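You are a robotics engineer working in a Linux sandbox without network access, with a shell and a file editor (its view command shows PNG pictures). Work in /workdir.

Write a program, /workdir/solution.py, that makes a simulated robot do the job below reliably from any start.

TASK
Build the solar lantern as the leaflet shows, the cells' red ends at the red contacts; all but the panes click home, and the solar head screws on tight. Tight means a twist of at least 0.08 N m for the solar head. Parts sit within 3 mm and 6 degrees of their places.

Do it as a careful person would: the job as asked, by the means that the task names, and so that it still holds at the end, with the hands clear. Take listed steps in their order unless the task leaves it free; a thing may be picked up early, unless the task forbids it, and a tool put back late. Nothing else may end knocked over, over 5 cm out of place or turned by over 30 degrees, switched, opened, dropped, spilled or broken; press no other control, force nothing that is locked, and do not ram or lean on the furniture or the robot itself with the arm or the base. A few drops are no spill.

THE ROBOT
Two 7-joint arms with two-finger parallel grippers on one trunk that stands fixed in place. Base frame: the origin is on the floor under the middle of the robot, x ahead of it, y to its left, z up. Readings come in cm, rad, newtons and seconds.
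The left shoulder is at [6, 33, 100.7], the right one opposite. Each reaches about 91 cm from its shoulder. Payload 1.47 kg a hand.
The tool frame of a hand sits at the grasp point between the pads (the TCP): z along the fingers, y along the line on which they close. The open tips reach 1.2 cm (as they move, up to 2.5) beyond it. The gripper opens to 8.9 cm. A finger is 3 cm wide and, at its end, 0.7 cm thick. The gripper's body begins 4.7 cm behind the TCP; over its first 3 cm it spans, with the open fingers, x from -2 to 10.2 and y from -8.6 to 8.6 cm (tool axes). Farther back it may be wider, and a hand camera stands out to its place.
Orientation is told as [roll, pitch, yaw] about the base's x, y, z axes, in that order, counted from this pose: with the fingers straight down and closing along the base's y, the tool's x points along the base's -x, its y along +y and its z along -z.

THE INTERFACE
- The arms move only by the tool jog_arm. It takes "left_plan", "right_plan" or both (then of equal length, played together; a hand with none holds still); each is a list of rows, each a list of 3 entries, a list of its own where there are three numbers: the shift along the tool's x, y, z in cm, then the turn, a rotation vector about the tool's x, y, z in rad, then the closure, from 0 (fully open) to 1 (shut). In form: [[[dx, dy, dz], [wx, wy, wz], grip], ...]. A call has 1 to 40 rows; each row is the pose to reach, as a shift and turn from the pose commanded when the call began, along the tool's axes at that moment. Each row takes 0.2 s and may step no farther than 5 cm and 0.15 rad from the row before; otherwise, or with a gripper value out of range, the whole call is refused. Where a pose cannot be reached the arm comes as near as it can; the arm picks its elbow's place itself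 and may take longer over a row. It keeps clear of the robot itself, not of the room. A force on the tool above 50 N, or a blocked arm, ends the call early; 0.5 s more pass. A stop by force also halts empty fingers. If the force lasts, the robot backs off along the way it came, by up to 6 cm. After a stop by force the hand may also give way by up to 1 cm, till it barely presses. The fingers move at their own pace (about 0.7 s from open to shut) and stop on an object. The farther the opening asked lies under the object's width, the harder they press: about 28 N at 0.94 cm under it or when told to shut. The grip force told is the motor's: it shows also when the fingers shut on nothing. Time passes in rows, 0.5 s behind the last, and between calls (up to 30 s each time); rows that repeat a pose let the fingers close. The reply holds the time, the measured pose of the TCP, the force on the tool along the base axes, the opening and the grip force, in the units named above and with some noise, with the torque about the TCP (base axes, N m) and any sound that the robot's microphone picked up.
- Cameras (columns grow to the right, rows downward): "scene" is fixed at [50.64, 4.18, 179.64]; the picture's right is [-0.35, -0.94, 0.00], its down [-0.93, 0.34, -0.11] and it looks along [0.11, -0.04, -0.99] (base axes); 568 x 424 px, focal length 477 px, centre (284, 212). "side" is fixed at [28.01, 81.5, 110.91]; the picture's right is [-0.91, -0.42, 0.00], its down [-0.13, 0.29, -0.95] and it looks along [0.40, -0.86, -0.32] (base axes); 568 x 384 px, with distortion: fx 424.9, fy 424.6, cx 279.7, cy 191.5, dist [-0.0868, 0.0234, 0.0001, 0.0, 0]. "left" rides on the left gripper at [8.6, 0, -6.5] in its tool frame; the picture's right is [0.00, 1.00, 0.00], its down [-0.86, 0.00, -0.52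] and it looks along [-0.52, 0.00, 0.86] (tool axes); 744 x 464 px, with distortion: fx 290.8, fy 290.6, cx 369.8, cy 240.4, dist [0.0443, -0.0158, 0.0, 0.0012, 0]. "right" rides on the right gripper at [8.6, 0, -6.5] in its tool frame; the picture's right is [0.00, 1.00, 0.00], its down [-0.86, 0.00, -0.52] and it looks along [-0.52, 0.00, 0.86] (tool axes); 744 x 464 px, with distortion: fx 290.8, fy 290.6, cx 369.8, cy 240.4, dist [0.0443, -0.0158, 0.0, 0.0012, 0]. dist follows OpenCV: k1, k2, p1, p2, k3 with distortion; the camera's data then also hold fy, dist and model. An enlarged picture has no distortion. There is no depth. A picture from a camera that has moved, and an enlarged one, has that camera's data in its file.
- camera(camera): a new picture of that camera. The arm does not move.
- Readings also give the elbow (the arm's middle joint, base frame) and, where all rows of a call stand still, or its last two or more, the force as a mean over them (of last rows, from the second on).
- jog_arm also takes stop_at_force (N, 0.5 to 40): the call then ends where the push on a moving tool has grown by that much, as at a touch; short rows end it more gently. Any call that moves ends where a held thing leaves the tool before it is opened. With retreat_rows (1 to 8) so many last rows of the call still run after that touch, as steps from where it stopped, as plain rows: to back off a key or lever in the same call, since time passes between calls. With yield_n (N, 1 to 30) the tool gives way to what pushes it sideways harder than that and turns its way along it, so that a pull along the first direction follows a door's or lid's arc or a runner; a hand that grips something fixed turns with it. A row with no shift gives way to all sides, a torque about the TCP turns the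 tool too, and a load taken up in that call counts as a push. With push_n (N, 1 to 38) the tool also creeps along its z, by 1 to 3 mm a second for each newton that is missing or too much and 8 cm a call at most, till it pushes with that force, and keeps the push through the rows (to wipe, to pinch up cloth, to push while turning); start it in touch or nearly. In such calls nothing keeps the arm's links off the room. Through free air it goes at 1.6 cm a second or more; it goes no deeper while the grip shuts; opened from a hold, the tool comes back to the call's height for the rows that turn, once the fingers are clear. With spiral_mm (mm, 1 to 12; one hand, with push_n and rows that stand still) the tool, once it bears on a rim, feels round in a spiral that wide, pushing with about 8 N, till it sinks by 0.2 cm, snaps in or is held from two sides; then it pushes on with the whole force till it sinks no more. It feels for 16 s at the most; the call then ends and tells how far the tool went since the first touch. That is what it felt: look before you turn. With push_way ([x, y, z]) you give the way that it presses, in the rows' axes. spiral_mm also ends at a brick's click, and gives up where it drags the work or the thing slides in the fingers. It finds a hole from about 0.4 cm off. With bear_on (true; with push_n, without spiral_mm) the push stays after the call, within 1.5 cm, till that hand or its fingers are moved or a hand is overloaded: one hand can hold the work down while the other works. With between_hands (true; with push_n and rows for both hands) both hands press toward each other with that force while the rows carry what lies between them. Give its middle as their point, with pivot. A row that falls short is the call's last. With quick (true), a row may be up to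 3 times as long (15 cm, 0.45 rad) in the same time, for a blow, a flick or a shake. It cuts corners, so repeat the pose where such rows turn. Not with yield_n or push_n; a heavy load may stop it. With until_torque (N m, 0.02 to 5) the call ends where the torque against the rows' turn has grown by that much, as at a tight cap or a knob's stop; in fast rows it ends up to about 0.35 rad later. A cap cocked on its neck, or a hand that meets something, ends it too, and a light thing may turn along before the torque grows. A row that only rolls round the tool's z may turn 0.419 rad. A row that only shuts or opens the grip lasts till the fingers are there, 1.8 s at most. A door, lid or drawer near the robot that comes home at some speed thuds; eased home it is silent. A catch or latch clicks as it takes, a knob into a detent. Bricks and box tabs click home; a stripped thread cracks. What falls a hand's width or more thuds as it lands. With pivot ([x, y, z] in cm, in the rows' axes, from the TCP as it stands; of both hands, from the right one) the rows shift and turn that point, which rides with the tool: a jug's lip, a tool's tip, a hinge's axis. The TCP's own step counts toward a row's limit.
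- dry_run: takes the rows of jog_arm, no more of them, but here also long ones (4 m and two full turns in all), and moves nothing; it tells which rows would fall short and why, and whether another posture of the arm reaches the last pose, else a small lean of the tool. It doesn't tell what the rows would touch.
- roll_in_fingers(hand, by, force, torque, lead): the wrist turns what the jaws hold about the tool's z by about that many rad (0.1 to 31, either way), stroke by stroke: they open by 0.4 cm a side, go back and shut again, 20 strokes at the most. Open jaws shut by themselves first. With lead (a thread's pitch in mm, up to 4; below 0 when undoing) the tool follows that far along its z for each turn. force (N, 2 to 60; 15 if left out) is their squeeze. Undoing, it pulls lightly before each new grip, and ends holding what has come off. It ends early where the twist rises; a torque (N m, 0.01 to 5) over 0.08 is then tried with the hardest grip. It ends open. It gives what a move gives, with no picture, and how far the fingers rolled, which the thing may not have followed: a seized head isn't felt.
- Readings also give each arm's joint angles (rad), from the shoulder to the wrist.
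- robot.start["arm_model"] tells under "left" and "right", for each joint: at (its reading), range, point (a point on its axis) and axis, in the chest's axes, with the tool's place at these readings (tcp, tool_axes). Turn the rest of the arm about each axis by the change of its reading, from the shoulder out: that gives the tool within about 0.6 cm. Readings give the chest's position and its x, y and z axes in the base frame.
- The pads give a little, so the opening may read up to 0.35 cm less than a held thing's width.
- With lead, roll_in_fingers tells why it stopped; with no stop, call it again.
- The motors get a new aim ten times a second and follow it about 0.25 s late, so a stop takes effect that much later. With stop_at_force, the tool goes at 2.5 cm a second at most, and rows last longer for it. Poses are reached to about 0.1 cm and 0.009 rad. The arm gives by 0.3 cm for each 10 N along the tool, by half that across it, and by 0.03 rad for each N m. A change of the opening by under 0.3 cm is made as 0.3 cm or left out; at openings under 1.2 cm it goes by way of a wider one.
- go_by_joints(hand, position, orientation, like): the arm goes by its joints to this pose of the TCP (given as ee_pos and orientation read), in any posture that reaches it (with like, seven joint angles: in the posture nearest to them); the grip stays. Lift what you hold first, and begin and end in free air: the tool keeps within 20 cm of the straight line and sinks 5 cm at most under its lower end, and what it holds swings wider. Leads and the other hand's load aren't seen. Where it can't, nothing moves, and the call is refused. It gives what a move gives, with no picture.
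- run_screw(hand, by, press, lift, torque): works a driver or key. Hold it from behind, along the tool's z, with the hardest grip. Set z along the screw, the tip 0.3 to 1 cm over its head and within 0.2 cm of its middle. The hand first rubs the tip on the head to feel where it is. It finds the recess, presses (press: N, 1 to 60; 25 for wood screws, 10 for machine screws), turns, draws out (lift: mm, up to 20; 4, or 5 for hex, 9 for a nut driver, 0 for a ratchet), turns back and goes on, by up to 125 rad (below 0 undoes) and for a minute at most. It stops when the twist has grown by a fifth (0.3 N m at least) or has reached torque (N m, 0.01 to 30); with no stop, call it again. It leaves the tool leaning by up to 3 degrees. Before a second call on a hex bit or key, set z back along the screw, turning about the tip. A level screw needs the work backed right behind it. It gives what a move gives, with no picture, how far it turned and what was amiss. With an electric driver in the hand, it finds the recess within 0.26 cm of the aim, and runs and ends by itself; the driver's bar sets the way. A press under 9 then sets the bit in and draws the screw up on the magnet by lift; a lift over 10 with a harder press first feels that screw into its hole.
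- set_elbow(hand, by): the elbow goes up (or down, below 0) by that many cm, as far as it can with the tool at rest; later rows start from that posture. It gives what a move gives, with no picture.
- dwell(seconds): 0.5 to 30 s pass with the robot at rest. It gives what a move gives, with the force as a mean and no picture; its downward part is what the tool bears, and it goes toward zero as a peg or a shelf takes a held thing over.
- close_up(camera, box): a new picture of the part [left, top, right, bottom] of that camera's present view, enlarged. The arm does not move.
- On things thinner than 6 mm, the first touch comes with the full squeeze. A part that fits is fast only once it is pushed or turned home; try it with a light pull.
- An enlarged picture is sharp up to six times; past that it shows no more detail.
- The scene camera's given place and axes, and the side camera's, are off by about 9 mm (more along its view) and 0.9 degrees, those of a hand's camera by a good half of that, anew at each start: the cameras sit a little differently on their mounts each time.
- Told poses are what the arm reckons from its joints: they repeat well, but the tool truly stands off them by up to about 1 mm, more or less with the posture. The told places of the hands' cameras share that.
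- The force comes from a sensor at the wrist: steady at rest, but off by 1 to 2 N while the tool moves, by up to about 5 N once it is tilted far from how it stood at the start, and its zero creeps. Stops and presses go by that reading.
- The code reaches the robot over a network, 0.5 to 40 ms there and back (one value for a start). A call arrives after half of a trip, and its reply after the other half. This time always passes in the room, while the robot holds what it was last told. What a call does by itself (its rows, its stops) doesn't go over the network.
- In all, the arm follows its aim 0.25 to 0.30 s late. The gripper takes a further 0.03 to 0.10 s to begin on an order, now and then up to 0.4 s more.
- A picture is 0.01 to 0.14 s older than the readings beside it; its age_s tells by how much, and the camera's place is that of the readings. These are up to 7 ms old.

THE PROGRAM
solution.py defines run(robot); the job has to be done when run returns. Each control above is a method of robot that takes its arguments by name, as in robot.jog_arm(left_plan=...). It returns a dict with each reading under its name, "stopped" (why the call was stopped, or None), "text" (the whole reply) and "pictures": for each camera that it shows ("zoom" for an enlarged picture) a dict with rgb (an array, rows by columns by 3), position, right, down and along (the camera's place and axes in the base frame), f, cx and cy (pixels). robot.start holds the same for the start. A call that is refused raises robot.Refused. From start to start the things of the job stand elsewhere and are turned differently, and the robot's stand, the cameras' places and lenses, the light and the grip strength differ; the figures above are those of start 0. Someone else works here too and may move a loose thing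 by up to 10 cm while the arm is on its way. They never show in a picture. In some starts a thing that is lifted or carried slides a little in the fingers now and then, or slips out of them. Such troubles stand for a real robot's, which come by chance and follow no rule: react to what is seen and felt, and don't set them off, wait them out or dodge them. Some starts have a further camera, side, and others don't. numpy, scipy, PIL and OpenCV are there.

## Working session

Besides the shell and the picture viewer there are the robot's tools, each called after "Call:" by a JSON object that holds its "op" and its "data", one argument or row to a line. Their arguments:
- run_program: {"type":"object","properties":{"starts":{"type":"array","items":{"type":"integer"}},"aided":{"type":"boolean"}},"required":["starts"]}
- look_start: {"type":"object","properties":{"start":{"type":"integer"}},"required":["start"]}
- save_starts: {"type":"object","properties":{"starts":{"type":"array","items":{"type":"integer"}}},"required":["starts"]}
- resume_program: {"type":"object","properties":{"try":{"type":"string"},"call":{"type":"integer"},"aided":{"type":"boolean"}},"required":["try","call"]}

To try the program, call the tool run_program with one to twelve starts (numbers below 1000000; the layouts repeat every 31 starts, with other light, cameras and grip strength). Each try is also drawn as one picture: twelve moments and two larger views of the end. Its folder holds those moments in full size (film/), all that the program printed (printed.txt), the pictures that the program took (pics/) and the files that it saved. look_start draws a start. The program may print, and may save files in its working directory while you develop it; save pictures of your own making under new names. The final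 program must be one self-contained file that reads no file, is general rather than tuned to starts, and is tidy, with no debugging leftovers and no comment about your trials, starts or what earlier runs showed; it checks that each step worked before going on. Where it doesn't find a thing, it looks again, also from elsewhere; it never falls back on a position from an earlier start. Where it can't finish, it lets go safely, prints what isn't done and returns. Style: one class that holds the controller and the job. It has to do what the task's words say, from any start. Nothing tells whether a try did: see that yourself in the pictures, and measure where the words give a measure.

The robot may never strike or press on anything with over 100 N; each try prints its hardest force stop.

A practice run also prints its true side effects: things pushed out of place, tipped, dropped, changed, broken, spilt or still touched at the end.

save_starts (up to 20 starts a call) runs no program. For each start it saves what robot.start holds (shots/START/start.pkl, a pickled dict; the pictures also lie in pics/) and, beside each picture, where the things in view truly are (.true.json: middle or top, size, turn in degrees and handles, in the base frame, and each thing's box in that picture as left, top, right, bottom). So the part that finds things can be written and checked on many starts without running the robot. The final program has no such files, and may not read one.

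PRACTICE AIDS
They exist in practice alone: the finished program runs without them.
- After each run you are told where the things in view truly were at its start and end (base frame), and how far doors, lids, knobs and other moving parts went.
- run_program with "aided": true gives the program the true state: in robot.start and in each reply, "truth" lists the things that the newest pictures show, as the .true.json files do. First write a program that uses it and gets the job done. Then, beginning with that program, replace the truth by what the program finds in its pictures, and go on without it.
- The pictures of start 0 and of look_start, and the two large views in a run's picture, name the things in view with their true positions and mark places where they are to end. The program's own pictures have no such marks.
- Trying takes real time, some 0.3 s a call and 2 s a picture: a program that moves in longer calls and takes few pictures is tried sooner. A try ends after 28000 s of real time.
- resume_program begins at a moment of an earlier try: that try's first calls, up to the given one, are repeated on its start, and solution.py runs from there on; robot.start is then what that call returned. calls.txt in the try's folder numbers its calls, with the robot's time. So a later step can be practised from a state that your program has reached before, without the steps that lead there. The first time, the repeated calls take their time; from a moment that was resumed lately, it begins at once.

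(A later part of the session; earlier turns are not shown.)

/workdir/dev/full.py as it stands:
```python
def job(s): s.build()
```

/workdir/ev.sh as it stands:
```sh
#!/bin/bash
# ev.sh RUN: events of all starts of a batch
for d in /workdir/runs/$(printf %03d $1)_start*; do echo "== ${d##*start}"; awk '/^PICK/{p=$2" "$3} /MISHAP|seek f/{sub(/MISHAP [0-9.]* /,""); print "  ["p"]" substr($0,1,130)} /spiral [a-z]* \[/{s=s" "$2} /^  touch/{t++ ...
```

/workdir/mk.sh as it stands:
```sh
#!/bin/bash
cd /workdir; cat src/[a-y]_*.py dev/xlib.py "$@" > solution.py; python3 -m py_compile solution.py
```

```bash
cd /workdir && N=40 ./ev.sh 46 | grep -v "INJECT\|dropped\|seek found" | sed 's/\[solar head\]  //; s/MISHAP //; s/array//' | cut -c1-120; tail -75 runs/046_start10/log.txt | grep -v "any solar\|cand" | cut -c1-200 | head -50
```

```text
== 10
  state [61.22 43.33 75.07] [-0.  0. -1.] (([61.2, 43.3, 75.1]), 180)
  none: righted [58.03 34.98 73.94] (([58.1, 35.2, 75.1]), 0)
  state [62.33 45.39 75.17] [-0.05  0.06  1.  ] (([62.3, 45.5, 75.1]), 0)
  none: righted [62.38 45.32 74.07] (([62.3, 45.5, 75.1]), 0)
  state [61.83 43.15 75.07] [0. 0. 1.] (([61.8, 43.2, 75.1]), 0)
  none: righted [61.83 43.15 73.97] (([61.8, 43.2, 75.1]), 0)
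  the solar head is not where it was
  state [61.22 33.74 75.08] [-0.  0. -1.] (([61.3, 33.8, 75.1]), 180)
  stopped in row 16 (left hand): the held thing left the tool; the commanded pose is now the measured one
  state [46.15 58.15 75.1 ] [ 0.01 -0.   -1.  ] (([46.1, 58.2, 75.1]), 180)
  stopped in row 4 (left hand): the held thing left the tool; the commanded pose is now the measured one
  touches  spirals 
== 2
  state [70.56 24.38 75.09] [-0. -0. -1.] (([70.6, 24.4, 75.1]), 180)
  none: righted [68.04 30.99 74.14] (([68. , 31. , 75.1]), 0)
  state [62.41 28.18 75.08] [-0. -0. -1.] (([62.6, 28.3, 75.1]), 180)
  none: righted [66.05 31.   74.12] (([66. , 31.1, 75.1]), 0)
  state [71.41 24.3  75.07] [ 0. -0.  1.] (([71.5, 24.3, 75.1]), 0)
  none: righted [71.41 24.3  73.97] (([71.5, 24.3, 75.1]), 0)
  state [74.23 21.45 75.08] [0. 0. 1.] (([74.3, 21.5, 75.1]), 0)
  none: righted [74.23 21.45 73.98] (([74.3, 21.5, 75.1]), 0)
  touches  spirals 
== 4
  state [52.19 37.89 75.11] [-0.  0.  1.] (([52.2, 37.9, 75.1]), 0)
  none: righted [52.19 37.89 74.01] (([52.2, 37.9, 75.1]), 0)
  state [59.47 35.45 75.11] [-0. -0.  1.] (([59.4, 35.4, 75.1]), 0)
  none: righted [59.47 35.45 74.01] (([59.4, 35.4, 75.1]), 0)
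  state [57.82 31.23 74.93] [-0.01 -0.01 -1.  ] (([57.7, 31.3, 75.1]), 180)
  stopped in row 24 (left hand): the held thing left the tool; the commanded pose is now the measured one
  state [46.11 49.   75.11] [-0.  0.  1.] (([46.2, 49. , 75.1]), 0)
  none: righted [46.11 49.   74.01] (([46.2, 49. , 75.1]), 0)
  state [60.87 43.05 75.12] [-0.  0. -1.] (([60.9, 43. , 75.1]), 180)
  none: righted [61.96 39.11 74.15] (([61.9, 39.2, 75.1]), 0)
  touches  spirals 
== 7
  state [56.83 40.07 75.07] [-0.  0. -1.] (([56.9, 40.1, 75.1]), 180)
  none: righted [57.92 36.98 73.94] (([57.9, 37. , 75.1]), 0)
  state [60.71 36.15 75.05] [ 0. -0.  1.] (([60.7, 36.2, 75.1]), 0)
  none: righted [60.71 36.15 73.95] (([60.7, 36.2, 75.1]), 0)
  state [60.71 45.18 74.9 ] [0.02 0.   1.  ] (([60.7, 45.2, 75.1]), 0)
  none: righted [60.69 45.17 73.8 ] (([60.7, 45.2, 75.1]), 0)
  state [65.3  36.88 75.05] [ 0. -0.  1.] (([65.3, 37. , 75.1]), 0)
  none: righted [65.3  36.88 73.95] (([65.3, 37. , 75.1]), 0)
  touches  spirals 
== 8
  state [63.37 30.29 75.11] [0.08 0.   1.  ] (([63.5, 30.3, 75.1]), 0)
  none: righted [63.28 30.28 74.01] (([63.5, 30.3, 75.1]), 0)
  state [66.78 25.06 75.03] [-0. -0. -1.] (([66.9, 25.2, 75.1]), 180)
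  none: righted [60.03 31.   73.9 ] (([60. , 31. , 75.1]), 0)
  state [68.85 39.53 75.02] [0. 0. 1.] (([68.9, 39.6, 75.1]), 0)
  none: righted [68.85 39.53 73.92] (([68.9, 39.6, 75.1]), 0)
  state [68.34 35.39 75.02] [ 0. -0.  1.] (([68.4, 35.5, 75.1]), 0)
  none: righted [68.34 35.39 73.92] (([68.4, 35.5, 75.1]), 0)
  touches  spirals 
== 9
  state [49.36 35.73 75.03] [-0. -0. -1.] (([49.5, 35.8, 75.1]), 180)
  none: righted [51.97 33.05 73.84] (([52.2, 33.1, 75.1]), 0)
  state [60.83 18.35 75.03] [ 0. -0. -1.] (([60.8, 18.4, 75.1]), 180)
  none: righted [52.05 23.02 73.86] (([51.9, 23.1, 75.1]), 0)
  state [61.6  26.35 74.84] [ 0.01 -0.01  1.  ] (([61.6, 26.3, 75.1]), 0)
  none: righted [61.59 26.37 73.74] (([61.6, 26.3, 75.1]), 0)
  state [57.52 35.97 75.03] [ 0.  0. -1.] (([57.6, 35.9, 75.1]), 180)
  stopped in row 30 (left hand): the held thing left the tool; the commanded pose is now the measured one
  state [51.76 36.75 74.94] [0.05 0.05 1.  ] (([51.8, 36.7, 75.1]), 0)
  none: righted [51.71 36.69 73.85] (([51.8, 36.7, 75.1]), 0)
  touches  spirals 
    190 391s jog_ l [58.21 35.4  87.23] F [-1.  -0.5  0. ] w 6.81 g 0.2 j3 -0.27  
    191 394s go_b l [55.46 32.87 86.44] F [-0.3  0.1  0.2] w 6.81 g 0.1 j3 -0.02  
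    192 396s jog_ l [55.43 32.85 81.36] F [-0.3 -0.2  0.4] w 6.81 g 0.0 j3 -0.03 {'stop_at_force': 8} 
      fit solar head [43] [-0.04 -0.04  0.09  0.   -0.    0.  ] 0.98
    194 398s jog_ l [55.42 32.93 80.56] F [-0.3  0.4  0.5] w 6.81 g 0.0 j3 -0.03  
    195 400s jog_ l [55.52 32.94 77.36] F [-0.4 -0.4  0.3] w 6.81 g 0.1 j3 -0.04 {'stop_at_force': 5} 
    196 401s jog_ l [55.5  32.94 77.36] F [-0.5  0.   0.4] w 5.37 g 27.9 j3 -0.04  
    197 403s jog_ l [55.49 32.93 81.34] F [-0.7  0.1  0.2] w 5.37 g 27.7 j3 -0.03  
    198 404s jog_ l [55.44 32.93 86.02] F [-0.5  0.   0.2] w 5.37 g 28.0 j3 -0.02  
    199 408s jog_ l [62.15 39.71 88.2 ] F [-0.9 -0.5  0.3] w 0.0 g 20.8 j3 0.03  ['heard: thud', 'stopped in row 16 (left hand): the held thing left the tool; the commanded pose is now the measured on
  MISHAP 407.5 stopped in row 16 (left hand): the held thing left the tool; the commanded pose is now the measured one
    200 409s jog_ l [62.13 39.72 91.24] F [-0.4 -0.7  0.4] w 0.0 g 22.5 j3 0.03  
  seek solar head [63.94 41.77 76.74]
    202 412s go_b l [ 61.92  36.08 100.67] F [-0.9 -0.3  0.3] w 0.0 g 22.5 j3 0.01  
    203 414s jog_ l [ 61.92  36.08 100.7 ] F [-0.8 -0.2  0.1] w 8.88 g 0.1 j3 0.01  
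    205 419s go_b l [ 60.59  45.67 100.66] F [-0.9  0.2  0.3] w 8.88 g 0.1 j3 0.0  
    207 422s go_b l [ 68.32  41.85 100.66] F [-0.8 -0.1  0.1] w 8.88 g 0.0 j3 0.01  
  seek found [46.15 58.15 75.1 ] [ 0.01 -0.   -1.  ]  ('solar head', array([46.1, 58.2, 75.1]))
  MISHAP state [46.15 58.15 75.1 ] [ 0.01 -0.   -1.  ] (array([46.1, 58.2, 75.1]), 180)
PICK solar head left call 208 [46.14 58.15 76.2 ] -> [51.   37.1  76.67] cost 16.82
    209 435s jog_ l [ 68.3   41.86 100.7 ] F [-0.9 -0.3  0.1] w 6.81 g 0.2 j3 0.01  
    210 438s go_b l [46.04 57.46 84.06] F [-0.4  0.1  0.8] w 6.81 g 0.1 j3 -0.05  
    211 440s jog_ l [45.95 57.45 80.94] F [-0.8 -0.5  0.8] w 6.81 g 0.0 j3 -0.06 {'stop_at_force': 8} 
      fit solar head [48] [-0.14  0.06 -0.07  0.   -0.    0.  ] 1.0
    213 441s jog_ l [46.08 57.48 80.25] F [-0.2 -0.6  0.1] w 6.81 g 0.1 j3 -0.06  
    214 443s jog_ l [46.13 57.48 77.03] F [-0.6 -0.2  0.1] w 6.81 g 0.1 j3 -0.02 {'stop_at_force': 5} 
    215 445s jog_ l [46.11 57.46 77.03] F [-0.4  0.1  0.8] w 5.4 g 28.2 j3 -0.02  
    216 446s jog_ l [46.12 57.44 81.03] F [-1.  -0.7  0.3] w 3.18 g 2.5 j3 -0.01  ['stopped in row 4 (left hand): the held thing left the tool; the commanded pose is now the measured one']
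  MISHAP 445.9 stopped in row 4 (left hand): the held thing left the tool; the commanded pose is now the measured one
Traceback (most recent call last):
  File "solution.py", line 1852, in run
    try: job(s)
         ~~~^^^
  File "solution.py", line 1894, in job
    s.persist(drop); s.persist(mend)
                     ~~~~~~~~~^^^^^^
  File "solution.py", line 1836, in persist
    STATES[s.n] = s.state(); log('STEP', s.n, action.__name__, a[0].name if a else ''); return super().persist(action, *a)
                                                                                               ~~~~~~~~~~~~~~~^^^^^^^^^^^^
  File "solution.py", line 1747, in persist
    return action(*arguments)
  File "solution.py", line 1887, in mend
    s.right_head(head)
    ~~~~~~~~~~~~^^^^^^
  File "solution.py", line 1702, in right_head
    self.pick(plan)
    ~~~~~~~~~^^^^^^
  File "solution.py", line 1834, in pick
    log('PICK', plan.thing.kind.name, plan.hand, 'call', s.n, plan.thing.pose[:3, 3], '->', plan.target[:3, 3], 'cost', plan.cost); return super().pick(plan)
                                                                                                                                           ~~~~~~~~~~~~^^^^^^
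```

```bash
cd /workdir && for r in 31 32 33 38 39 41; do N=14 ./ev.sh $r | grep -v "touches" | sed 's/the commanded pose.*//; s/stopped in row//; s/array//; s/the held thing left the tool/LEFT/' | awk '/^==/{h=$0; next} {if(h){print h; h=""} print substr($0,1,110)}'; done | head -230
```

```text
== 111
  [battery cover]   7 (left hand): the force on the tool changed by as much as was asked; 
  [battery cover]   6 (left hand): the force on the tool changed by as much as was asked; 
  [candle right]  the candle is not where it was
  [candle right]  seek found [56.24  6.74 75.6 ] [-0.7   0.71 -0.  ]  None
== 114
  [candle right]  there is no clear way for the arm
== 116
  [pane right]  the pane does not go in
  [solar head]  stopped (left hand): LEFT; 
  [solar head]  the solar head is not to be seen
== 125
  [solar head]  the solar head is not where it was
  [solar head]  seek found [76.38 58.03 74.85] [-0.06 -0.05  1.  ]  None
  [solar head]  the fingers met something over the solar head
  [solar head]  the solar head is not between the pads
  [solar head]  seek found [56.34 45.54 75.  ] [ 0. -0.  1.]  None
== 126
  [pane right]   4 (right hand): LEFT; 
  [pane right]  seek found [ 68.47 -31.4   79.37] [-0.01  0.02  1.  ] stowed None
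== 130
  [post right]  there is no clear way for the arm
== 132
  [candle right]  there is no clear way for the arm
== 134
  [pane right]   4 (right hand): LEFT; 
  [pane right]  seek found [ 62.14 -24.06  79.33] [-0.02 -0.07  1.  ] stowed None
== 137
  [roof left]  the roof is not where it was
  [roof left]  seek found [72.51 22.39 76.92] [-0. -0.  1.]  None
== 141
  [candle left]  the candle is not where it was
  [candle left]  seek found [63.92 17.87 75.63] [-0.71 -0.7  -0.  ]  None
== 144
  [base left]  the base has left the hand
  [base left]  the base is not to be seen
== 151
  [candle left]  the candle is not between the pads
  [candle left]  seek found [ 56.27 -12.01  75.65] [-1.    0.07  0.  ]  None
== 152
  [pane right]   4 (right hand): LEFT; 
  [pane right]  seek found [ 59.82 -25.85  79.52] [ 0. -0.  1.] stowed None
== 155
  [pane right]   4 (right hand): LEFT; 
  [pane right]  seek found [ 69.03 -27.23  79.32] [-0.   -0.06  1.  ] stowed None
== 167
  [candle right]  the candle is not between the pads
  [candle right]  seek found [51.93 10.62 75.68] [ 0.61 -0.79 -0.  ]  None
  [roof left]   4 (left hand): LEFT; 
  [roof left]  seek found [61.34 20.15 76.96] [ 0. -0.  1.]  None
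== 168
  [solar head]  the solar head is not where it was
  [solar head]  seek found [56.71 30.48 75.05] [ 0. -0.  1.]  None
== 169
  [solar head]  the solar head is not where it was
  [solar head]  seek found [49.21 26.61 75.07] [0. 0. 1.]  None
== 171
  [post right]  stopped (right hand): LEFT; 
  [post right]  seek found [ 62.01 -38.22  74.76] [-0.13 -0.99 -0.  ]  None
  [post right]  the post lies so that it cannot be taken to its place
== 173
  [roof left]  the base is not where it was
  [roof left]  seek found [59.06 -4.9  75.84] [0. 0. 1.]  None
  [roof left]  the base is not where it was
  [roof left]  seek found [59.05 -4.88 75.83] [ 0. -0.  1.]  None
  [roof left]  the base is not where it was
  [roof left]  seek found [59.07 -4.86 75.82] [ 0. -0.  1.]  None
== 178
  [post right]  stopped (right hand): LEFT; 
  [post right]  seek found [ 61.16 -14.39  79.92] [0. 0. 1.]  None
== 186
  [roof left]   4 (left hand): LEFT; 
  [roof left]  seek found [70.3  32.67 76.96] [-0. -0.  1.]  None
== 188
  [battery cover]  the battery cover is not where it was
  [battery cover]  seek found [ 54.83 -11.87  74.85] [-0.  0.  1.]  None
== 189
  [battery cover]   4 (right hand): LEFT; 
  [battery cover]  seek found [54.37  4.43 74.94] [ 0. -0.  1.]  None
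  [battery cover]  the battery cover is not where it was
  [battery cover]  seek found [60.91  3.38 74.94] [0. 0. 1.]  None
== 193
  [pane right]   4 (right hand): LEFT; 
  [pane right]  seek found [ 66.55 -24.88  79.4 ] [-0.    0.05  1.  ] stowed None
== 194
  [pane right]   4 (right hand): LEFT; 
  [pane right]  seek found [ 58.19 -24.98  79.47] [-0.    0.01  1.  ] stowed None
  [pane right]   2 (right hand): the force on the tool changed by as much as was asked; 
  [pane right]  seek found [54.25 -1.58 92.79] [ 0.01 -0.02  1.  ]  None
== 195
  [pane right]  the pane does not go in
  [pane right]   20 (right hand): LEFT; 
  [pane right]  seek found [69.75  5.9  74.09] [ 0.88 -0.47 -0.  ]  None
  [pane right]  the pane does not go in
== 204
  [battery cover]   3 (left hand): LEFT; 
  [battery cover]  seek found [66.5  38.9  74.92] [-0. -0.  1.]  None
  [base right]  the base is not where it was
  [base right]  seek found [71.35 -4.4  75.72] [-0.  0.  1.]  None
  [base right]   3 (right hand): LEFT; 
  [base right]  seek found [68.48 -2.14 75.74] [-0. -0.  1.]  None
  [pane right]   4 (right hand): LEFT; 
  [pane right]  seek found [ 68.63 -26.77  79.48] [-0.01  0.06  1.  ] stowed None
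== 200
  [base right]  the base is not where it was
  [base right]  seek found [75.22 -6.13 75.73] [-0.  0.  1.]  None
== 205
  [pane right]   4 (right hand): LEFT; 
  [pane right]  seek found [ 63.27 -29.49  79.44] [-0.02 -0.05  1.  ] stowed None
  [roof left]   4 (left hand): LEFT; 
  [roof left]  seek found [67.74 24.24 76.92] [-0. -0.  1.]  None
== 208
  [pane right]   4 (right hand): LEFT; 
  [pane right]  seek found [ 56.37 -19.73  79.41] [-0.01 -0.05  1.  ] stowed None
```

```bash
cd /workdir && ./mk.sh dev/full.py
```

```text
(no output)
```

Call:
{"op": "run_program", "data": {
  "starts": [212,222,223,224,225,226,227,228,229,230,231,232]
}}

```text
start 212: the program ran to its end; ended at 660 s after 355 calls; force stops 0; side effects: none; picture: runs/047_start212/film.png
truly, at the start (base frame, cm): lantern base middle [64.1, -4.0, 75.8], turned -96.0 degrees; lantern pane middle [60.0, -26.3, 79.6], turned 2.0 degrees; lantern pane middle [60.2, -30.7, 79.6], turned 2.0 degrees; lantern pane middle [60.3, -35.1, 79.6], turned 2.0 degrees; lantern pane middle [60.5, -39.5, 79.6], turned 2.0 degrees; rechargeable cell middle [47.1, 10.1, 75.2], turned -72.0 degrees; rechargeable cell middle [51.1, 11.4, 75.2], turned -72.0 degrees; battery cover middle [48.6, -9.6, 74.9], turned 107.0 degrees; electric candle middle [68.3, -19.9, 75.7], turned 0.0 degrees; corner post middle [48.1, -29.0, 80.6], turned -95.0 degrees; corner post middle [47.6, -33.8, 80.6], turned -95.0 degrees; corner post middle [47.2, -38.6, 80.6], turned -95.0 degrees; corner post middle [46.7, -43.4, 80.6], turned -95.0 degrees; lantern roof middle [69.1, 14.4, 77.0], turned -87.0 degrees; solar head middle [52.2, 25.4, 75.1], turned 44.0 degrees; cell rest middle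 [49.1, 10.7, 74.4], turned -72.0 degrees
truly, at the end (base frame, cm): lantern base middle [57.9, -4.1, 75.8], turned -180.0 degrees; lantern pane middle [58.9, -15.2, 76.0], turned 21.0 degrees; lantern pane middle [60.2, -30.7, 79.6], turned 2.0 degrees; lantern pane middle [60.3, -35.1, 79.6], turned 2.0 degrees; lantern pane middle [60.5, -39.5, 79.6], turned 2.0 degrees; rechargeable cell middle [57.8, -2.5, 76.3], turned -180.0 degrees; rechargeable cell middle [57.9, -5.7, 76.3], turned -179.0 degrees; battery cover middle [57.9, -4.1, 78.2], turned 91.0 degrees; electric candle middle [57.9, -4.2, 81.1], turned -101.0 degrees; corner post middle [62.5, -8.7, 82.1], turned -90.0 degrees; corner post middle [62.4, 0.5, 82.1], turned -90.0 degrees; corner post middle [53.3, -8.8, 82.1], turned -90.0 degrees; corner post middle [53.2, 0.4, 82.1], turned -89.0 degrees; lantern roof middle [69.1, 14.4, 77.0], turned -87.0 degrees; solar head middle [52.2, 25.4, 75.1], turned 44.0 degrees; post holder middle [47.4, -36.2, 75.1], turned -95.0 degrees
Stopped: the pane lies so that it cannot be taken to its place. Not built in: pane, pane, pane, pane, roof, solar head.

start 222: the program ran to its end; ended at 821 s after 391 calls; force stops 0; side effects: none; picture: runs/047_start222/film.png
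truly, at the start (base frame, cm): lantern base middle [73.0, -7.4, 75.8], turned -119.0 degrees; lantern pane middle [71.2, -21.2, 79.6], turned -10.0 degrees; lantern pane middle [70.5, -25.5, 79.6], turned -10.0 degrees; lantern pane middle [69.7, -29.8, 79.6], turned -10.0 degrees; lantern pane middle [68.9, -34.2, 79.6], turned -10.0 degrees; rechargeable cell middle [57.5, 14.1, 75.2], turned -88.0 degrees; rechargeable cell middle [61.7, 14.2, 75.2], turned -88.0 degrees; battery cover middle [57.5, 1.2, 74.9], turned 33.0 degrees; electric candle middle [78.4, 8.8, 75.7], turned -25.0 degrees; corner post middle [57.3, -17.9, 80.6], turned -90.0 degrees; corner post middle [57.3, -22.7, 80.6], turned -90.0 degrees; corner post middle [57.3, -27.5, 80.6], turned -90.0 degrees; corner post middle [57.3, -32.3, 80.6], turned -90.0 degrees; lantern roof middle [75.5, 25.4, 77.0], turned -13.0 degrees; solar head middle [63.8, 24.3, 75.1], turned 177.0 degrees; post holder middle [57.3, -25.1, 75.1], turned -90.0 degrees
truly, at the end (base frame, cm): lantern base middle [59.3, -4.1, 75.8], turned -107.0 degrees; lantern pane middle [63.7, -5.5, 82.7], turned 73.0 degrees; lantern pane middle [60.6, 0.3, 82.7], turned -16.0 degrees; lantern pane middle [58.0, -8.6, 82.7], turned -17.0 degrees; lantern pane middle [54.9, -2.8, 82.7], turned 74.0 degrees; rechargeable cell middle [57.8, -3.7, 76.3], turned -107.0 degrees; rechargeable cell middle [60.8, -4.6, 76.3], turned -107.0 degrees; battery cover middle [59.3, -4.1, 78.2], turned -17.0 degrees; electric candle middle [59.3, -4.1, 81.1], turned -162.0 degrees; corner post middle [65.0, -1.1, 82.1], turned 164.0 degrees; corner post middle [62.3, -9.9, 82.1], turned -106.0 degrees; corner post middle [56.2,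 1.6, 82.1], turned -106.0 degrees; corner post middle [53.5, -7.2, 82.1], turned -106.0 degrees; lantern roof middle [59.3, -4.1, 90.1], turned -107.0 degrees; solar head middle [59.3, -4.1, 93.0], turned -47.0 degrees; post holder middle [57.3, -25.1, 75.1], turned -90.0 degrees
The lantern is built.

start 223: the program ran to its end; ended at 770 s after 356 calls; force stops 0; side effects: none; picture: runs/047_start223/film.png
truly, at the start (base frame, cm): lantern base middle [65.2, -7.7, 75.8], turned -4.0 degrees; lantern pane middle [66.2, -22.9, 79.6], turned 11.0 degrees; lantern pane middle [67.1, -27.2, 79.6], turned 11.0 degrees; lantern pane middle [67.9, -31.5, 79.6], turned 11.0 degrees; lantern pane middle [68.8, -35.8, 79.6], turned 11.0 degrees; rechargeable cell middle [50.3, 18.8, 75.2], turned -85.0 degrees; rechargeable cell middle [54.5, 19.1, 75.2], turned -85.0 degrees; battery cover middle [47.0, 5.0, 74.9], turned -77.0 degrees; electric candle middle [65.7, 14.2, 75.7], turned -95.0 degrees; corner post middle [46.3, -19.5, 80.6], turned -74.0 degrees; corner post middle [47.6, -24.1, 80.6], turned -74.0 degrees; corner post middle [49.0, -28.7, 80.6], turned -74.0 degrees; corner post middle [50.3, -33.4, 80.6], turned -74.0 degrees; lantern roof middle [68.2, 29.9, 77.0], turned 73.0 degrees; solar head middle [49.2, 31.8, 75.1], turned 111.0 degrees; post holder middle [48.3, -26.4, 75.1], turned -74.0 degrees
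truly, at the end (base frame, cm): lantern base middle [58.1, -5.9, 75.8], turned -24.0 degrees; lantern pane middle [62.4, -7.7, 82.7], turned 67.0 degrees; lantern pane middle [59.9, -1.6, 82.7], turned -23.0 degrees; lantern pane middle [56.3, -10.1, 82.7], turned -23.0 degrees; lantern pane middle [53.8, -4.1, 82.7], turned 67.0 degrees; rechargeable cell middle [57.5, -7.4, 76.3], turned -24.0 degrees; rechargeable cell middle [58.8, -4.4, 76.3], turned -24.0 degrees; battery cover middle [58.1, -5.9, 78.2], turned -114.0 degrees; electric candle middle [58.1, -5.9, 81.1], turned 44.0 degrees; corner post middle [64.2, -3.5, 82.1], turned -114.0 degrees; corner post middle [60.5, -11.9, 82.1], turned -114.0 degrees; corner post middle [52.0, -8.2, 82.1], turned -114.0 degrees; corner post middle [55.7, 0.2, 82.1], turned -114.0 degrees; lantern roof middle [58.1, -5.9, 90.1], turned -24.0 degrees; solar head middle [58.1, -5.9, 93.0], turned -138.0 degrees; post holder middle [48.3, -26.5, 75.1], turned -74.0 degrees
The lantern is built.

start 224: the program ran to its end; ended at 1171 s after 549 calls; force stops 0; side effects: none; picture: runs/047_start224/film.png
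truly, at the start (base frame, cm): lantern base middle [67.5, -7.0, 75.8], turned -7.0 degrees; lantern pane middle [66.6, -20.9, 79.6], turned -1.0 degrees; lantern pane middle [66.6, -25.3, 79.6], turned -1.0 degrees; lantern pane middle [66.5, -29.7, 79.6], turned -1.0 degrees; lantern pane middle [66.4, -34.1, 79.6], turned -1.0 degrees; rechargeable cell middle [44.5, 17.6, 75.2], turned -76.0 degrees; rechargeable cell middle [48.6, 18.6, 75.2], turned -76.0 degrees; battery cover middle [47.8, -3.3, 74.9], turned 118.0 degrees; electric candle middle [54.9, 12.5, 75.7], turned 67.0 degrees; corner post middle [46.3, -24.3, 80.6], turned -52.0 degrees; corner post middle [49.3, -28.1, 80.6], turned -52.0 degrees; corner post middle [52.3, -31.9, 80.6], turned -52.0 degrees; corner post middle [55.2, -35.6, 80.6], turned -52.0 degrees; lantern roof middle [68.0, 22.1, 77.0], turned 105.0 degrees; solar head middle [63.1, 9.3, 75.1], turned -161.0 degrees; post holder middle [50.8, -30.0, 75.1], turned -52.0 degrees
truly, at the end (base frame, cm): lantern base middle [58.6, -5.6, 75.8], turned -17.0 degrees; lantern pane middle [63.0, -7.0, 82.7], turned 73.0 degrees; lantern pane middle [59.9, -1.2, 82.7], turned -17.0 degrees; lantern pane middle [54.2, -4.3, 82.7], turned 73.0 degrees; lantern pane middle [57.3, -10.1, 82.7], turned -17.0 degrees; rechargeable cell middle [59.0, -4.1, 76.3], turned -17.0 degrees; rechargeable cell middle [58.1, -7.2, 76.3], turned -17.0 degrees; battery cover middle [58.6, -5.6, 78.2], turned 73.0 degrees; electric candle middle [58.6, -5.6, 81.1], turned 51.0 degrees; corner post middle [61.6, -11.4, 82.1], turned -18.0 degrees; corner post middle [64.3, -2.6, 82.1], turned -18.0 degrees; corner post middle [52.8, -8.7, 82.1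], turned -18.0 degrees; corner post middle [55.5, 0.1, 82.1], turned -108.0 degrees; lantern roof middle [58.6, -5.6, 90.1], turned 73.0 degrees; solar head middle [58.6, -5.6, 93.0], turned -17.0 degrees; post holder middle [50.7, -30.0, 75.1], turned -52.0 degrees
The lantern is built.

start 225: the program ran to its end; ended at 775 s after 355 calls; force stops 0; side effects: none; picture: runs/047_start225/film.png
truly, at the start (base frame, cm): lantern base middle [58.5, -1.7, 75.8], turned -93.0 degrees; lantern pane middle [58.1, -20.7, 79.6], turned 1.0 degrees; lantern pane middle [58.2, -25.1, 79.6], turned 1.0 degrees; lantern pane middle [58.2, -29.5, 79.6], turned 1.0 degrees; lantern pane middle [58.3, -33.9, 79.6], turned 1.0 degrees; rechargeable cell middle [45.5, 19.6, 75.2], turned -107.0 degrees; rechargeable cell middle [49.5, 18.4, 75.2], turned -107.0 degrees; battery cover middle [45.2, -2.2, 74.9], turned 65.0 degrees; electric candle middle [58.1, -13.8, 75.7], turned 9.0 degrees; corner post middle [46.5, -16.5, 80.6], turned -89.0 degrees; corner post middle [46.6, -21.3, 80.6], turned -89.0 degrees; corner post middle [46.6, -26.1, 80.6], turned -89.0 degrees; corner post middle [46.7, -30.9, 80.6], turned -89.0 degrees; lantern roof middle [69.7, 15.3, 77.0], turned 94.0 degrees; solar head middle [57.7, 30.2, 75.1], turned 175.0 degrees; post holder middle [46.6, -23.7, 75.1], turned -89.0 degrees
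truly, at the end (base frame, cm): lantern base middle [58.6, -1.6, 75.8], turned -98.0 degrees; lantern pane middle [63.1, -2.3, 82.7], turned 82.0 degrees; lantern pane middle [59.2, 3.0, 82.7], turned -9.0 degrees; lantern pane middle [57.9, -6.1, 82.7], turned -9.0 degrees; lantern pane middle [54.0, -0.9, 82.7], turned 82.0 degrees; rechargeable cell middle [60.1, -1.8, 76.3], turned -99.0 degrees; rechargeable cell middle [57.0, -1.3, 76.3], turned -98.0 degrees; battery cover middle [58.6, -1.6, 78.2], turned 82.0 degrees; electric candle middle [58.5, -1.6, 81.1], turned -154.0 degrees; corner post middle [63.8, 2.3, 82.1], turned 172.0 degrees; corner post middle [62.4, -6.8, 82.1], turned 172.0 degrees; corner post middle [54.7, 3.7, 82.1], turned -99.0 degrees; corner post middle [53.3, -5.4, 82.1], turned -99.0 degrees; lantern roof middle [58.6, -1.6, 90.1], turned 81.0 degrees; solar head middle [58.6, -1.6, 93.0], turned -37.0 degrees; post holder middle [46.6, -23.7, 75.1], turned -89.0 degrees
The lantern is built.

start 226: the program ran to its end; ended at 834 s after 393 calls; force stops 0; side effects: none; picture: runs/047_start226/film.png
truly, at the start (base frame, cm): lantern base middle [67.9, 7.9, 75.8], turned -25.0 degrees; lantern pane middle [62.5, -19.6, 79.6], turned -1.0 degrees; lantern pane middle [62.4, -24.0, 79.6], turned -1.0 degrees; lantern pane middle [62.3, -28.4, 79.6], turned -1.0 degrees; lantern pane middle [62.3, -32.7, 79.6], turned -1.0 degrees; rechargeable cell middle [49.7, 12.0, 75.2], turned -86.0 degrees; rechargeable cell middle [53.9, 12.3, 75.2], turned -86.0 degrees; battery cover middle [50.9, -5.2, 74.9], turned -77.0 degrees; electric candle middle [61.6, -9.3, 75.7], turned 69.0 degrees; corner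 post middle [51.3, -22.1, 80.6], turned -92.0 degrees; corner post middle [51.2, -26.9, 80.6], turned -92.0 degrees; corner post middle [51.0, -31.7, 80.6], turned -92.0 degrees; corner post middle [50.9, -36.5, 80.6], turned -92.0 degrees; lantern roof middle [69.0, 35.3, 77.0], turned -13.0 degrees; solar head middle [51.5, 22.8, 75.1], turned 119.0 degrees; post holder middle [51.1, -29.3, 75.1], turned -92.0 degrees
truly, at the end (base frame, cm): lantern base middle [54.0, 0.3, 75.8], turned -16.0 degrees; lantern pane middle [58.5, -0.9, 82.7], turned 73.0 degrees; lantern pane middle [55.3, 4.7, 82.7], turned -16.0 degrees; lantern pane middle [52.8, -4.1, 82.7], turned -16.0 degrees; lantern pane middle [49.6, 1.6, 82.7], turned 74.0 degrees; rechargeable cell middle [53.6, -1.2, 76.3], turned -17.0 degrees; rechargeable cell middle [54.5, 1.8, 76.3], turned -17.0 degrees; battery cover middle [54.0, 0.3, 78.2], turned -106.0 degrees; electric candle middle [54.0, 0.3, 81.1], turned -141.0 degrees; corner post middle [59.8, 3.4, 82.1], turned 164.0 degrees; corner post middle [57.1, -5.4, 82.1], turned -106.0 degrees; corner post middle [50.9, 6.0, 82.1], turned -106.0 degrees; corner post middle [48.3, -2.8, 82.1], turned -106.0 degrees; lantern roof middle [54.0, 0.3, 90.1], turned -107.0 degrees; solar head middle [54.0, 0.3, 93.0], turned -118.0 degrees; post holder middle [51.1, -29.3, 75.1], turned -92.0 degrees
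The lantern is built.

start 227: the program ran to its end; ended at 812 s after 368 calls; force stops 0; side effects: none; picture: runs/047_start227/film.png
truly, at the start (base frame, cm): lantern base middle [61.7, -6.3, 75.8], turned 79.0 degrees; lantern pane middle [62.2, -24.0, 79.6], turned -9.0 degrees; lantern pane middle [61.5, -28.3, 79.6], turned -9.0 degrees; lantern pane middle [60.8, -32.7, 79.6], turned -9.0 degrees; lantern pane middle [60.2, -37.0, 79.6], turned -9.0 degrees; rechargeable cell middle [44.3, 16.0, 75.2], turned -81.0 degrees; rechargeable cell middle [48.5, 16.6, 75.2], turned -81.0 degrees; battery cover middle [45.1, 5.7, 74.9], turned 167.0 degrees; electric candle middle [44.9, -9.6, 75.7], turned -18.0 degrees; corner post middle [47.3, -18.4, 80.6], turned -91.0 degrees; corner post middle [47.2, -23.2, 80.6], turned -91.0 degrees; corner post middle [47.1, -28.0, 80.6], turned -91.0 degrees; corner post middle [47.1, -32.8, 80.6], turned -91.0 degrees; lantern roof middle [64.1, 15.3, 77.0], turned -26.0 degrees; solar head middle [64.1, 29.1, 75.1], turned -93.0 degrees; post holder middle [47.2, -25.6, 75.1], turned -91.0 degrees
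truly, at the end (base frame, cm): lantern base middle [58.1, -5.6, 75.8], turned -16.0 degrees; lantern pane middle [62.5, -6.9, 82.7], turned 74.0 degrees; lantern pane middle [56.8, -10.1, 82.7], turned -16.0 degrees; lantern pane middle [59.4, -1.2, 82.7], turned -16.0 degrees; lantern pane middle [53.6, -4.4, 82.7], turned 74.0 degrees; rechargeable cell middle [58.5, -4.1, 76.3], turned -16.0 degrees; rechargeable cell middle [57.6, -7.2, 76.3], turned -16.0 degrees; battery cover middle [58.1, -5.6, 78.2], turned 164.0 degrees; electric candle middle [58.1, -5.6, 81.1], turned -128.0 degrees; corner post middle [61.2, -11.3, 82.1], turned 164.0 degrees; corner post middle [63.8, -2.5, 82.1], turned -107.0 degrees; corner post middle [52.4, -8.8, 82.1], turned -106.0 degrees; corner post middle [54.9, 0.1, 82.1], turned -106.0 degrees; lantern roof middle [58.1, -5.6, 90.1], turned -107.0 degrees; solar head middle [58.1, -5.6, 93.0], turned 39.0 degrees; post holder middle [47.2, -25.6, 75.1], turned -91.0 degrees
The lantern is built.

start 228: the program ran to its end; ended at 760 s after 336 calls; force stops 0; side effects: none; picture: runs/047_start228/film.png
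truly, at the start (base frame, cm): lantern base middle [54.9, 0.8, 75.8], turned 55.0 degrees; lantern pane middle [59.3, -19.9, 79.6], turned -5.0 degrees; lantern pane middle [58.9, -24.2, 79.6], turned -5.0 degrees; lantern pane middle [58.5, -28.6, 79.6], turned -5.0 degrees; lantern pane middle [58.2, -33.0, 79.6], turned -5.0 degrees; rechargeable cell middle [37.9, 12.3, 75.2], turned -91.0 degrees; rechargeable cell middle [42.1, 12.2, 75.2], turned -91.0 degrees; battery cover middle [40.7, -0.8, 74.9], turned -89.0 degrees; electric candle middle [38.7, -10.0, 75.7], turned -97.0 degrees; corner post middle [42.9, -24.7, 80.6], turned -119.0 degrees; corner post middle [40.6, -28.9, 80.6], turned -119.0 degrees; corner post middle [38.2, -33.1, 80.6], turned -119.0 degrees; corner post middle [35.9, -37.3, 80.6], turned -119.0 degrees; lantern roof middle [57.8, 24.7, 77.0], turned -115.0 degrees; solar head middle [41.5, 25.6, 75.1], turned -18.0 degrees; post holder middle [39.4, -31.0, 75.1], turned -119.0 degrees
truly, at the end (base frame, cm): lantern base middle [55.0, 1.0, 75.8], turned 45.0 degrees; lantern pane middle [58.2, -2.4, 82.7], turned 45.0 degrees; lantern pane middle [58.2, 4.3, 82.7], turned -45.0 degrees; lantern pane middle [51.7, -2.3, 82.7], turned -45.0 degrees; lantern pane middle [51.7, 4.1, 82.7], turned 45.0 degrees; rechargeable cell middle [56.1, -0.2, 76.3], turned 45.0 degrees; rechargeable cell middle [53.9, 2.1, 76.3], turned 45.0 degrees; battery cover middle [55.0, 1.0, 78.2], turned -135.0 degrees; electric candle middle [55.0, 1.0, 81.1], turned -111.0 degrees; corner post middle [61.5, 1.0, 82.1], turned -135.0 degrees; corner post middle [55.0, -5.5, 82.1], turned -135.0 degrees; corner post middle [55.0, 7.5, 82.1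], turned -135.0 degrees; corner post middle [48.5, 1.0, 82.1], turned -45.0 degrees; lantern roof middle [55.0, 1.0, 90.1], turned -135.0 degrees; solar head middle [55.0, 1.0, 93.0], turned 121.0 degrees; post holder middle [39.4, -31.0, 75.1], turned -119.0 degrees
The lantern is built.

start 229: the program ran to its end; ended at 818 s after 361 calls; force stops 0; side effects: none; picture: runs/047_start229/film.png
truly, at the start (base frame, cm): lantern base middle [52.2, -9.3, 75.8], turned -12.0 degrees; lantern pane middle [49.8, -24.1, 79.6], turned 10.0 degrees; lantern pane middle [50.6, -28.4, 79.6], turned 10.0 degrees; lantern pane middle [51.4, -32.8, 79.6], turned 10.0 degrees; lantern pane middle [52.2, -37.1, 79.6], turned 10.0 degrees; rechargeable cell middle [35.2, 15.2, 75.2], turned -101.0 degrees; rechargeable cell middle [39.3, 14.3, 75.2], turned -101.0 degrees; battery cover middle [36.3, -0.2, 74.9], turned -2.0 degrees; electric candle middle [55.7, 5.4, 75.7], turned -51.0 degrees; corner post middle [36.1, -22.2, 80.6], turned -90.0 degrees; corner post middle [36.2, -27.0, 80.6], turned -90.0 degrees; corner post middle [36.2, -31.8, 80.6], turned -90.0 degrees; corner post middle [36.2, -36.6, 80.6], turned -90.0 degrees; lantern roof middle [61.4, 20.0, 77.0], turned -78.0 degrees; solar head middle [38.2, 27.1, 75.1], turned -74.0 degrees; cell rest middle [37.2, 14.8, 74.4], turned -101.0 degrees
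truly, at the end (base frame, cm): lantern base middle [52.4, -9.4, 75.8], turned -15.0 degrees; lantern pane middle [56.9, -10.6, 82.7], turned 75.0 degrees; lantern pane middle [53.6, -4.9, 82.7], turned -15.0 degrees; lantern pane middle [51.2, -13.8, 82.7], turned -15.0 degrees; lantern pane middle [47.9, -8.2, 82.7], turned 75.0 degrees; rechargeable cell middle [52.8, -7.8, 76.3], turned -14.0 degrees; rechargeable cell middle [52.0, -10.9, 76.3], turned -14.0 degrees; battery cover middle [52.4, -9.4, 78.2], turned -15.0 degrees; electric candle middle [52.4, -9.4, 81.1], turned 75.0 degrees; corner post middle [58.0, -6.1, 82.1], turned -15.0 degrees; corner post middle [55.6, -15.0, 82.1], turned 165.0 degrees; corner post middle [49.1, -3.7, 82.1], turned -15.0 degrees; corner post middle [46.7, -12.6, 82.1], turned -106.0 degrees; lantern roof middle [52.4, -9.4, 90.1], turned -105.0 degrees; solar head middle [52.4, -9.4, 93.0], turned 96.0 degrees; post holder middle [36.2, -29.4, 75.1], turned -90.0 degrees
The lantern is built.

start 230: the program ran to its end; ended at 800 s after 367 calls; force stops 0; side effects: none; picture: runs/047_start230/film.png
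truly, at the start (base frame, cm): lantern base middle [67.2, -6.4, 75.8], turned -46.0 degrees; lantern pane middle [71.9, -23.7, 79.6], turned 17.0 degrees; lantern pane middle [73.2, -27.9, 79.6], turned 17.0 degrees; lantern pane middle [74.5, -32.1, 79.6], turned 17.0 degrees; lantern pane middle [75.9, -36.3, 79.6], turned 17.0 degrees; rechargeable cell middle [55.9, 17.2, 75.2], turned -61.0 degrees; rechargeable cell middle [59.5, 19.2, 75.2], turned -61.0 degrees; battery cover middle [67.8, 36.8, 74.9], turned 64.0 degrees; electric candle middle [53.9, -4.2, 75.7], turned 78.0 degrees; corner post middle [53.8, -21.3, 80.6], turned -73.0 degrees; corner post middle [55.2, -25.8, 80.6], turned -73.0 degrees; corner post middle [56.7, -30.4, 80.6], turned -73.0 degrees; corner post middle [58.1, -35.0, 80.6], turned -73.0 degrees; lantern roof middle [72.7, 14.8, 77.0], turned -63.0 degrees; solar head middle [51.2, 29.5, 75.1], turned 107.0 degrees; cell rest middle [57.7, 18.2, 74.4], turned -61.0 degrees
truly, at the end (base frame, cm): lantern base middle [57.9, -6.0, 75.8], turned -20.0 degrees; lantern pane middle [62.2, -7.5, 82.7], turned 71.0 degrees; lantern pane middle [56.4, -10.3, 82.7], turned -19.0 degrees; lantern pane middle [59.4, -1.6, 82.7], turned -20.0 degrees; lantern pane middle [53.5, -4.5, 82.7], turned 70.0 degrees; rechargeable cell middle [57.3, -7.5, 76.3], turned -20.0 degrees; rechargeable cell middle [58.4, -4.5, 76.3], turned -20.0 degrees; battery cover middle [57.9, -6.0, 78.2], turned -20.0 degrees; electric candle middle [57.9, -6.0, 81.1], turned -88.0 degrees; corner post middle [60.6, -11.9, 82.1], turned -110.0 degrees; corner post middle [63.8, -3.2, 82.1], turned -110.0 degrees; corner post middle [52.0, -8.7, 82.1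], turned -20.0 degrees; corner post middle [55.1, -0.1, 82.1], turned -110.0 degrees; lantern roof middle [57.9, -6.0, 90.1], turned -110.0 degrees; solar head middle [57.9, -6.0, 93.0], turned -132.0 degrees; post holder middle [55.9, -28.1, 75.1], turned -73.0 degrees
The lantern is built.

start 231: the program ran to its end; ended at 859 s after 394 calls; force stops 0; side effects: none; picture: runs/047_start231/film.png
truly, at the start (base frame, cm): lantern base middle [69.1, -6.5, 75.8], turned 61.0 degrees; lantern pane middle [68.2, -23.6, 79.6], turned -27.0 degrees; lantern pane middle [66.2, -27.5, 79.6], turned -27.0 degrees; lantern pane middle [64.1, -31.4, 79.6], turned -27.0 degrees; lantern pane middle [62.1, -35.3, 79.6], turned -27.0 degrees; rechargeable cell middle [50.9, 11.2, 75.2], turned -76.0 degrees; rechargeable cell middle [54.9, 12.2, 75.2], turned -76.0 degrees; battery cover middle [53.6, 0.1, 74.9], turned 19.0 degrees; electric candle middle [68.5, 7.2, 75.7], turned 176.0 degrees; corner post middle [50.5, -16.2, 80.6], turned -85.0 degrees; corner post middle [50.9, -21.0, 80.6], turned -85.0 degrees; corner post middle [51.2, -25.8, 80.6], turned -85.0 degrees; corner post middle [51.6, -30.6, 80.6], turned -85.0 degrees; lantern roof middle [69.8, 18.5, 77.0], turned -2.0 degrees; solar head middle [54.3, 30.2, 75.1], turned -75.0 degrees; cell rest middle [52.9, 11.7, 74.4], turned -76.0 degrees
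truly, at the end (base frame, cm): lantern base middle [58.1, -3.2, 75.8], turned -12.0 degrees; lantern pane middle [62.6, -4.1, 82.7], turned 79.0 degrees; lantern pane middle [58.9, 1.3, 82.7], turned -11.0 degrees; lantern pane middle [57.2, -7.7, 82.7], turned -11.0 degrees; lantern pane middle [53.5, -2.3, 82.7], turned 79.0 degrees; rechargeable cell middle [57.8, -4.8, 76.3], turned -11.0 degrees; rechargeable cell middle [58.4, -1.6, 76.3], turned -11.0 degrees; battery cover middle [58.1, -3.2, 78.2], turned -12.0 degrees; electric candle middle [58.1, -3.2, 81.1], turned 81.0 degrees; corner post middle [63.5, 0.4, 82.1], turned 168.0 degrees; corner post middle [61.6, -8.6, 82.1], turned -102.0 degrees; corner post middle [52.6, -6.8, 82.1], turned -102.0 degrees; corner post middle [54.5, 2.3, 82.1], turned -102.0 degrees; lantern roof middle [58.1, -3.2, 90.1], turned -11.0 degrees; solar head middle [58.1, -3.2, 93.0], turned 46.0 degrees; post holder middle [51.0, -23.4, 75.1], turned -86.0 degrees
The lantern is built.

start 232: the program ran to its end; ended at 786 s after 364 calls; force stops 0; side effects: none; picture: runs/047_start232/film.png
truly, at the start (base frame, cm): lantern base middle [68.1, 1.9, 75.8], turned 108.0 degrees; lantern pane middle [72.8, -13.4, 79.6], turned -13.0 degrees; lantern pane middle [71.8, -17.7, 79.6], turned -13.0 degrees; lantern pane middle [70.8, -21.9, 79.6], turned -13.0 degrees; lantern pane middle [69.8, -26.2, 79.6], turned -13.0 degrees; rechargeable cell middle [57.4, 21.0, 75.2], turned -97.0 degrees; rechargeable cell middle [61.6, 20.4, 75.2], turned -97.0 degrees; battery cover middle [53.1, 5.0, 74.9], turned -176.0 degrees; electric candle middle [50.3, -11.0, 75.7], turned 175.0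 degrees; corner post middle [55.2, -24.4, 80.6], turned -91.0 degrees; corner post middle [55.1, -29.2, 80.6], turned -91.0 degrees; corner post middle [55.0, -34.0, 80.6], turned -91.0 degrees; corner post middle [54.9, -38.8, 80.6], turned -91.0 degrees; lantern roof middle [75.2, 22.4, 77.0], turned -122.0 degrees; solar head middle [56.8, 31.7, 75.1], turned -102.0 degrees; cell rest middle [59.5, 20.7, 74.4], turned -97.0 degrees
truly, at the end (base frame, cm): lantern base middle [57.2, -0.9, 75.8], turned 81.0 degrees; lantern pane middle [61.8, -1.7, 82.7], turned 81.0 degrees; lantern pane middle [58.0, 3.6, 82.7], turned -9.0 degrees; lantern pane middle [56.5, -5.5, 82.7], turned -9.0 degrees; lantern pane middle [52.7, -0.2, 82.7], turned 81.0 degrees; rechargeable cell middle [58.8, -1.1, 76.3], turned 81.0 degrees; rechargeable cell middle [55.7, -0.6, 76.3], turned 81.0 degrees; battery cover middle [57.2, -0.9, 78.2], turned 171.0 degrees; electric candle middle [57.2, -0.9, 81.1], turned 103.0 degrees; corner post middle [62.5, 2.9, 82.1], turned -100.0 degrees; corner post middle [61.0, -6.2, 82.1], turned -99.0 degrees; corner post middle [52.0, -4.7, 82.1], turned -100.0 degrees; corner post middle [53.4, 4.4, 82.1], turned 171.0 degrees; lantern roof middle [57.2, -0.9, 90.1], turned 171.0 degrees; solar head middle [57.2, -0.9, 93.0], turned 44.0 degrees; post holder middle [55.0, -31.6, 75.1], turned -91.0 degrees
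The lantern is built.
```

```bash
cd /workdir && N=20 ./ev.sh 47 | grep -v "touches" | sed 's/the commanded pose.*//; s/stopped in row//; s/array//; s/the held thing left the tool/LEFT/' | awk '/^==/{h=$0; next} {if(h){print h; h=""} print substr($0,1,120)}'; grep -A34 "^PICK pane" runs/047_start212/log.txt | grep -v "any \|cand" | cut -c1-190 | head -36
```

```text
== 212
  [base right]   4 (right hand): LEFT; 
  [base right]  seek found [64.24 -3.95 75.71] [-0.  0.  1.]  None
  [pane right]   11 (right hand): LEFT; 
  [pane right]  seek found [ 58.91 -15.2   75.81] [ 0.37 -0.88 -0.29]  None
  [pane right]  the pane lies so that it cannot be taken to its place
== 224
  [battery cover]   4 (left hand): LEFT; 
  [battery cover]  seek found [50.22 29.52 74.91] [0. 0. 1.]  None
  [battery cover]   3 (left hand): LEFT; 
  [battery cover]  seek found [50.23 29.58 74.9 ] [0. 0. 1.]  None
  [pane right]   4 (right hand): LEFT; 
  [pane right]  seek found [ 66.7  -29.58  79.42] [-0.   -0.01  1.  ] stowed None
  [pane right]   4 (right hand): LEFT; 
  [pane right]  seek found [ 66.58 -35.46  79.53] [-0.03  0.27  0.96]  None
  [pane right]  the pane is not where it was
  [pane right]  seek found [ 66.23 -29.69  80.55] [0.   0.7  0.72]  None
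  [pane right]  the pane is not where it was
  [pane right]  seek found [ 66.37 -26.58  79.42] [-0.    0.07  1.  ] stowed None
== 227
  [candle left]  the candle is not where it was
  [candle left]  seek found [40.79  0.2  75.69] [-0.29 -0.96  0.  ]  None
PICK pane right call 274 [ 59.9  -26.14  74.44] -> [62.61 -4.16 77.55] cost 1.13
    275 510s jog_ r [53.4   0.41 90.45] F [ 0.   0.3 -0.5] w 1.73 g 0.0 j3 0.34  
    276 512s jog_ r [53.36  0.38 94.18] F [ 0.1  0.4 -0.4] w 1.73 g 0.0 j3 0.34  
    277 514s go_b r [ 59.94 -26.11  93.97] F [0.  0.4 0.1] w 1.73 g 0.0 j3 0.01  
    278 518s jog_ r [ 59.87 -26.27  88.24] F [-0.3  0.3  0.4] w 1.73 g 0.1 j3 0.01 {'stop_at_force': 8} 
      fit pane rack [60] [ 0.22  0.1  -0.01  0.    0.   -0.01] 0.89
    280 519s jog_ r [ 60.27 -26.08  87.39] F [-0.4  0.2  0.4] w 1.73 g 0.1 j3 0.01  
    281 521s jog_ r [ 60.15 -26.07  84.29] F [-0.1  0.2  0.2] w 1.73 g 0.0 j3 0.01 {'stop_at_force': 5} 
    282 522s jog_ r [ 60.17 -26.09  84.29] F [-0.3 -0.3  0.3] w 0.28 g 24.7 j3 0.01  
    283 524s jog_ r [ 60.16 -26.12  88.3 ] F [-0.2  0.4 -0.5] w 0.28 g 24.7 j3 0.01  
    284 526s jog_ r [ 60.18 -26.05 103.82] F [-0.3  0.  -0.3] w 0.28 g 24.7 j3 0.01  
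    285 529s jog_ r [ 63.23 -13.16 104.21] F [-0.4  0.1  0.4] w 0.0 g 21.3 j3 0.19  ['heard: thud', 'stopped in row 11 (right hand): the held thing left the tool; the commanded pose is now t
  MISHAP 529.1 stopped in row 11 (right hand): the held thing left the tool; the commanded pose is now the measured one
  seek pane [ 63.14 -13.11  73.95]
    287 533s go_b r [ 62.99 -18.34 100.72] F [-0.5  0.   0.1] w 0.0 g 21.1 j3 -0.05  
    288 534s jog_ r [ 63.   -18.33 100.7 ] F [-0.3  0.   0.3] w 8.88 g 0.0 j3 -0.05  
    290 539s go_b r [ 59.8   -9.18 100.7 ] F [-0.3  0.1  0.1] w 8.88 g 0.0 j3 0.01  
    292 542s go_b r [ 68.07 -11.36 100.68] F [-0.3  0.   0.5] w 8.88 g 0.1 j3 -0.04  
      fit pane rack [64] [-0.06  0.17  0.14 -0.    0.   -0.  ] 0.94
```

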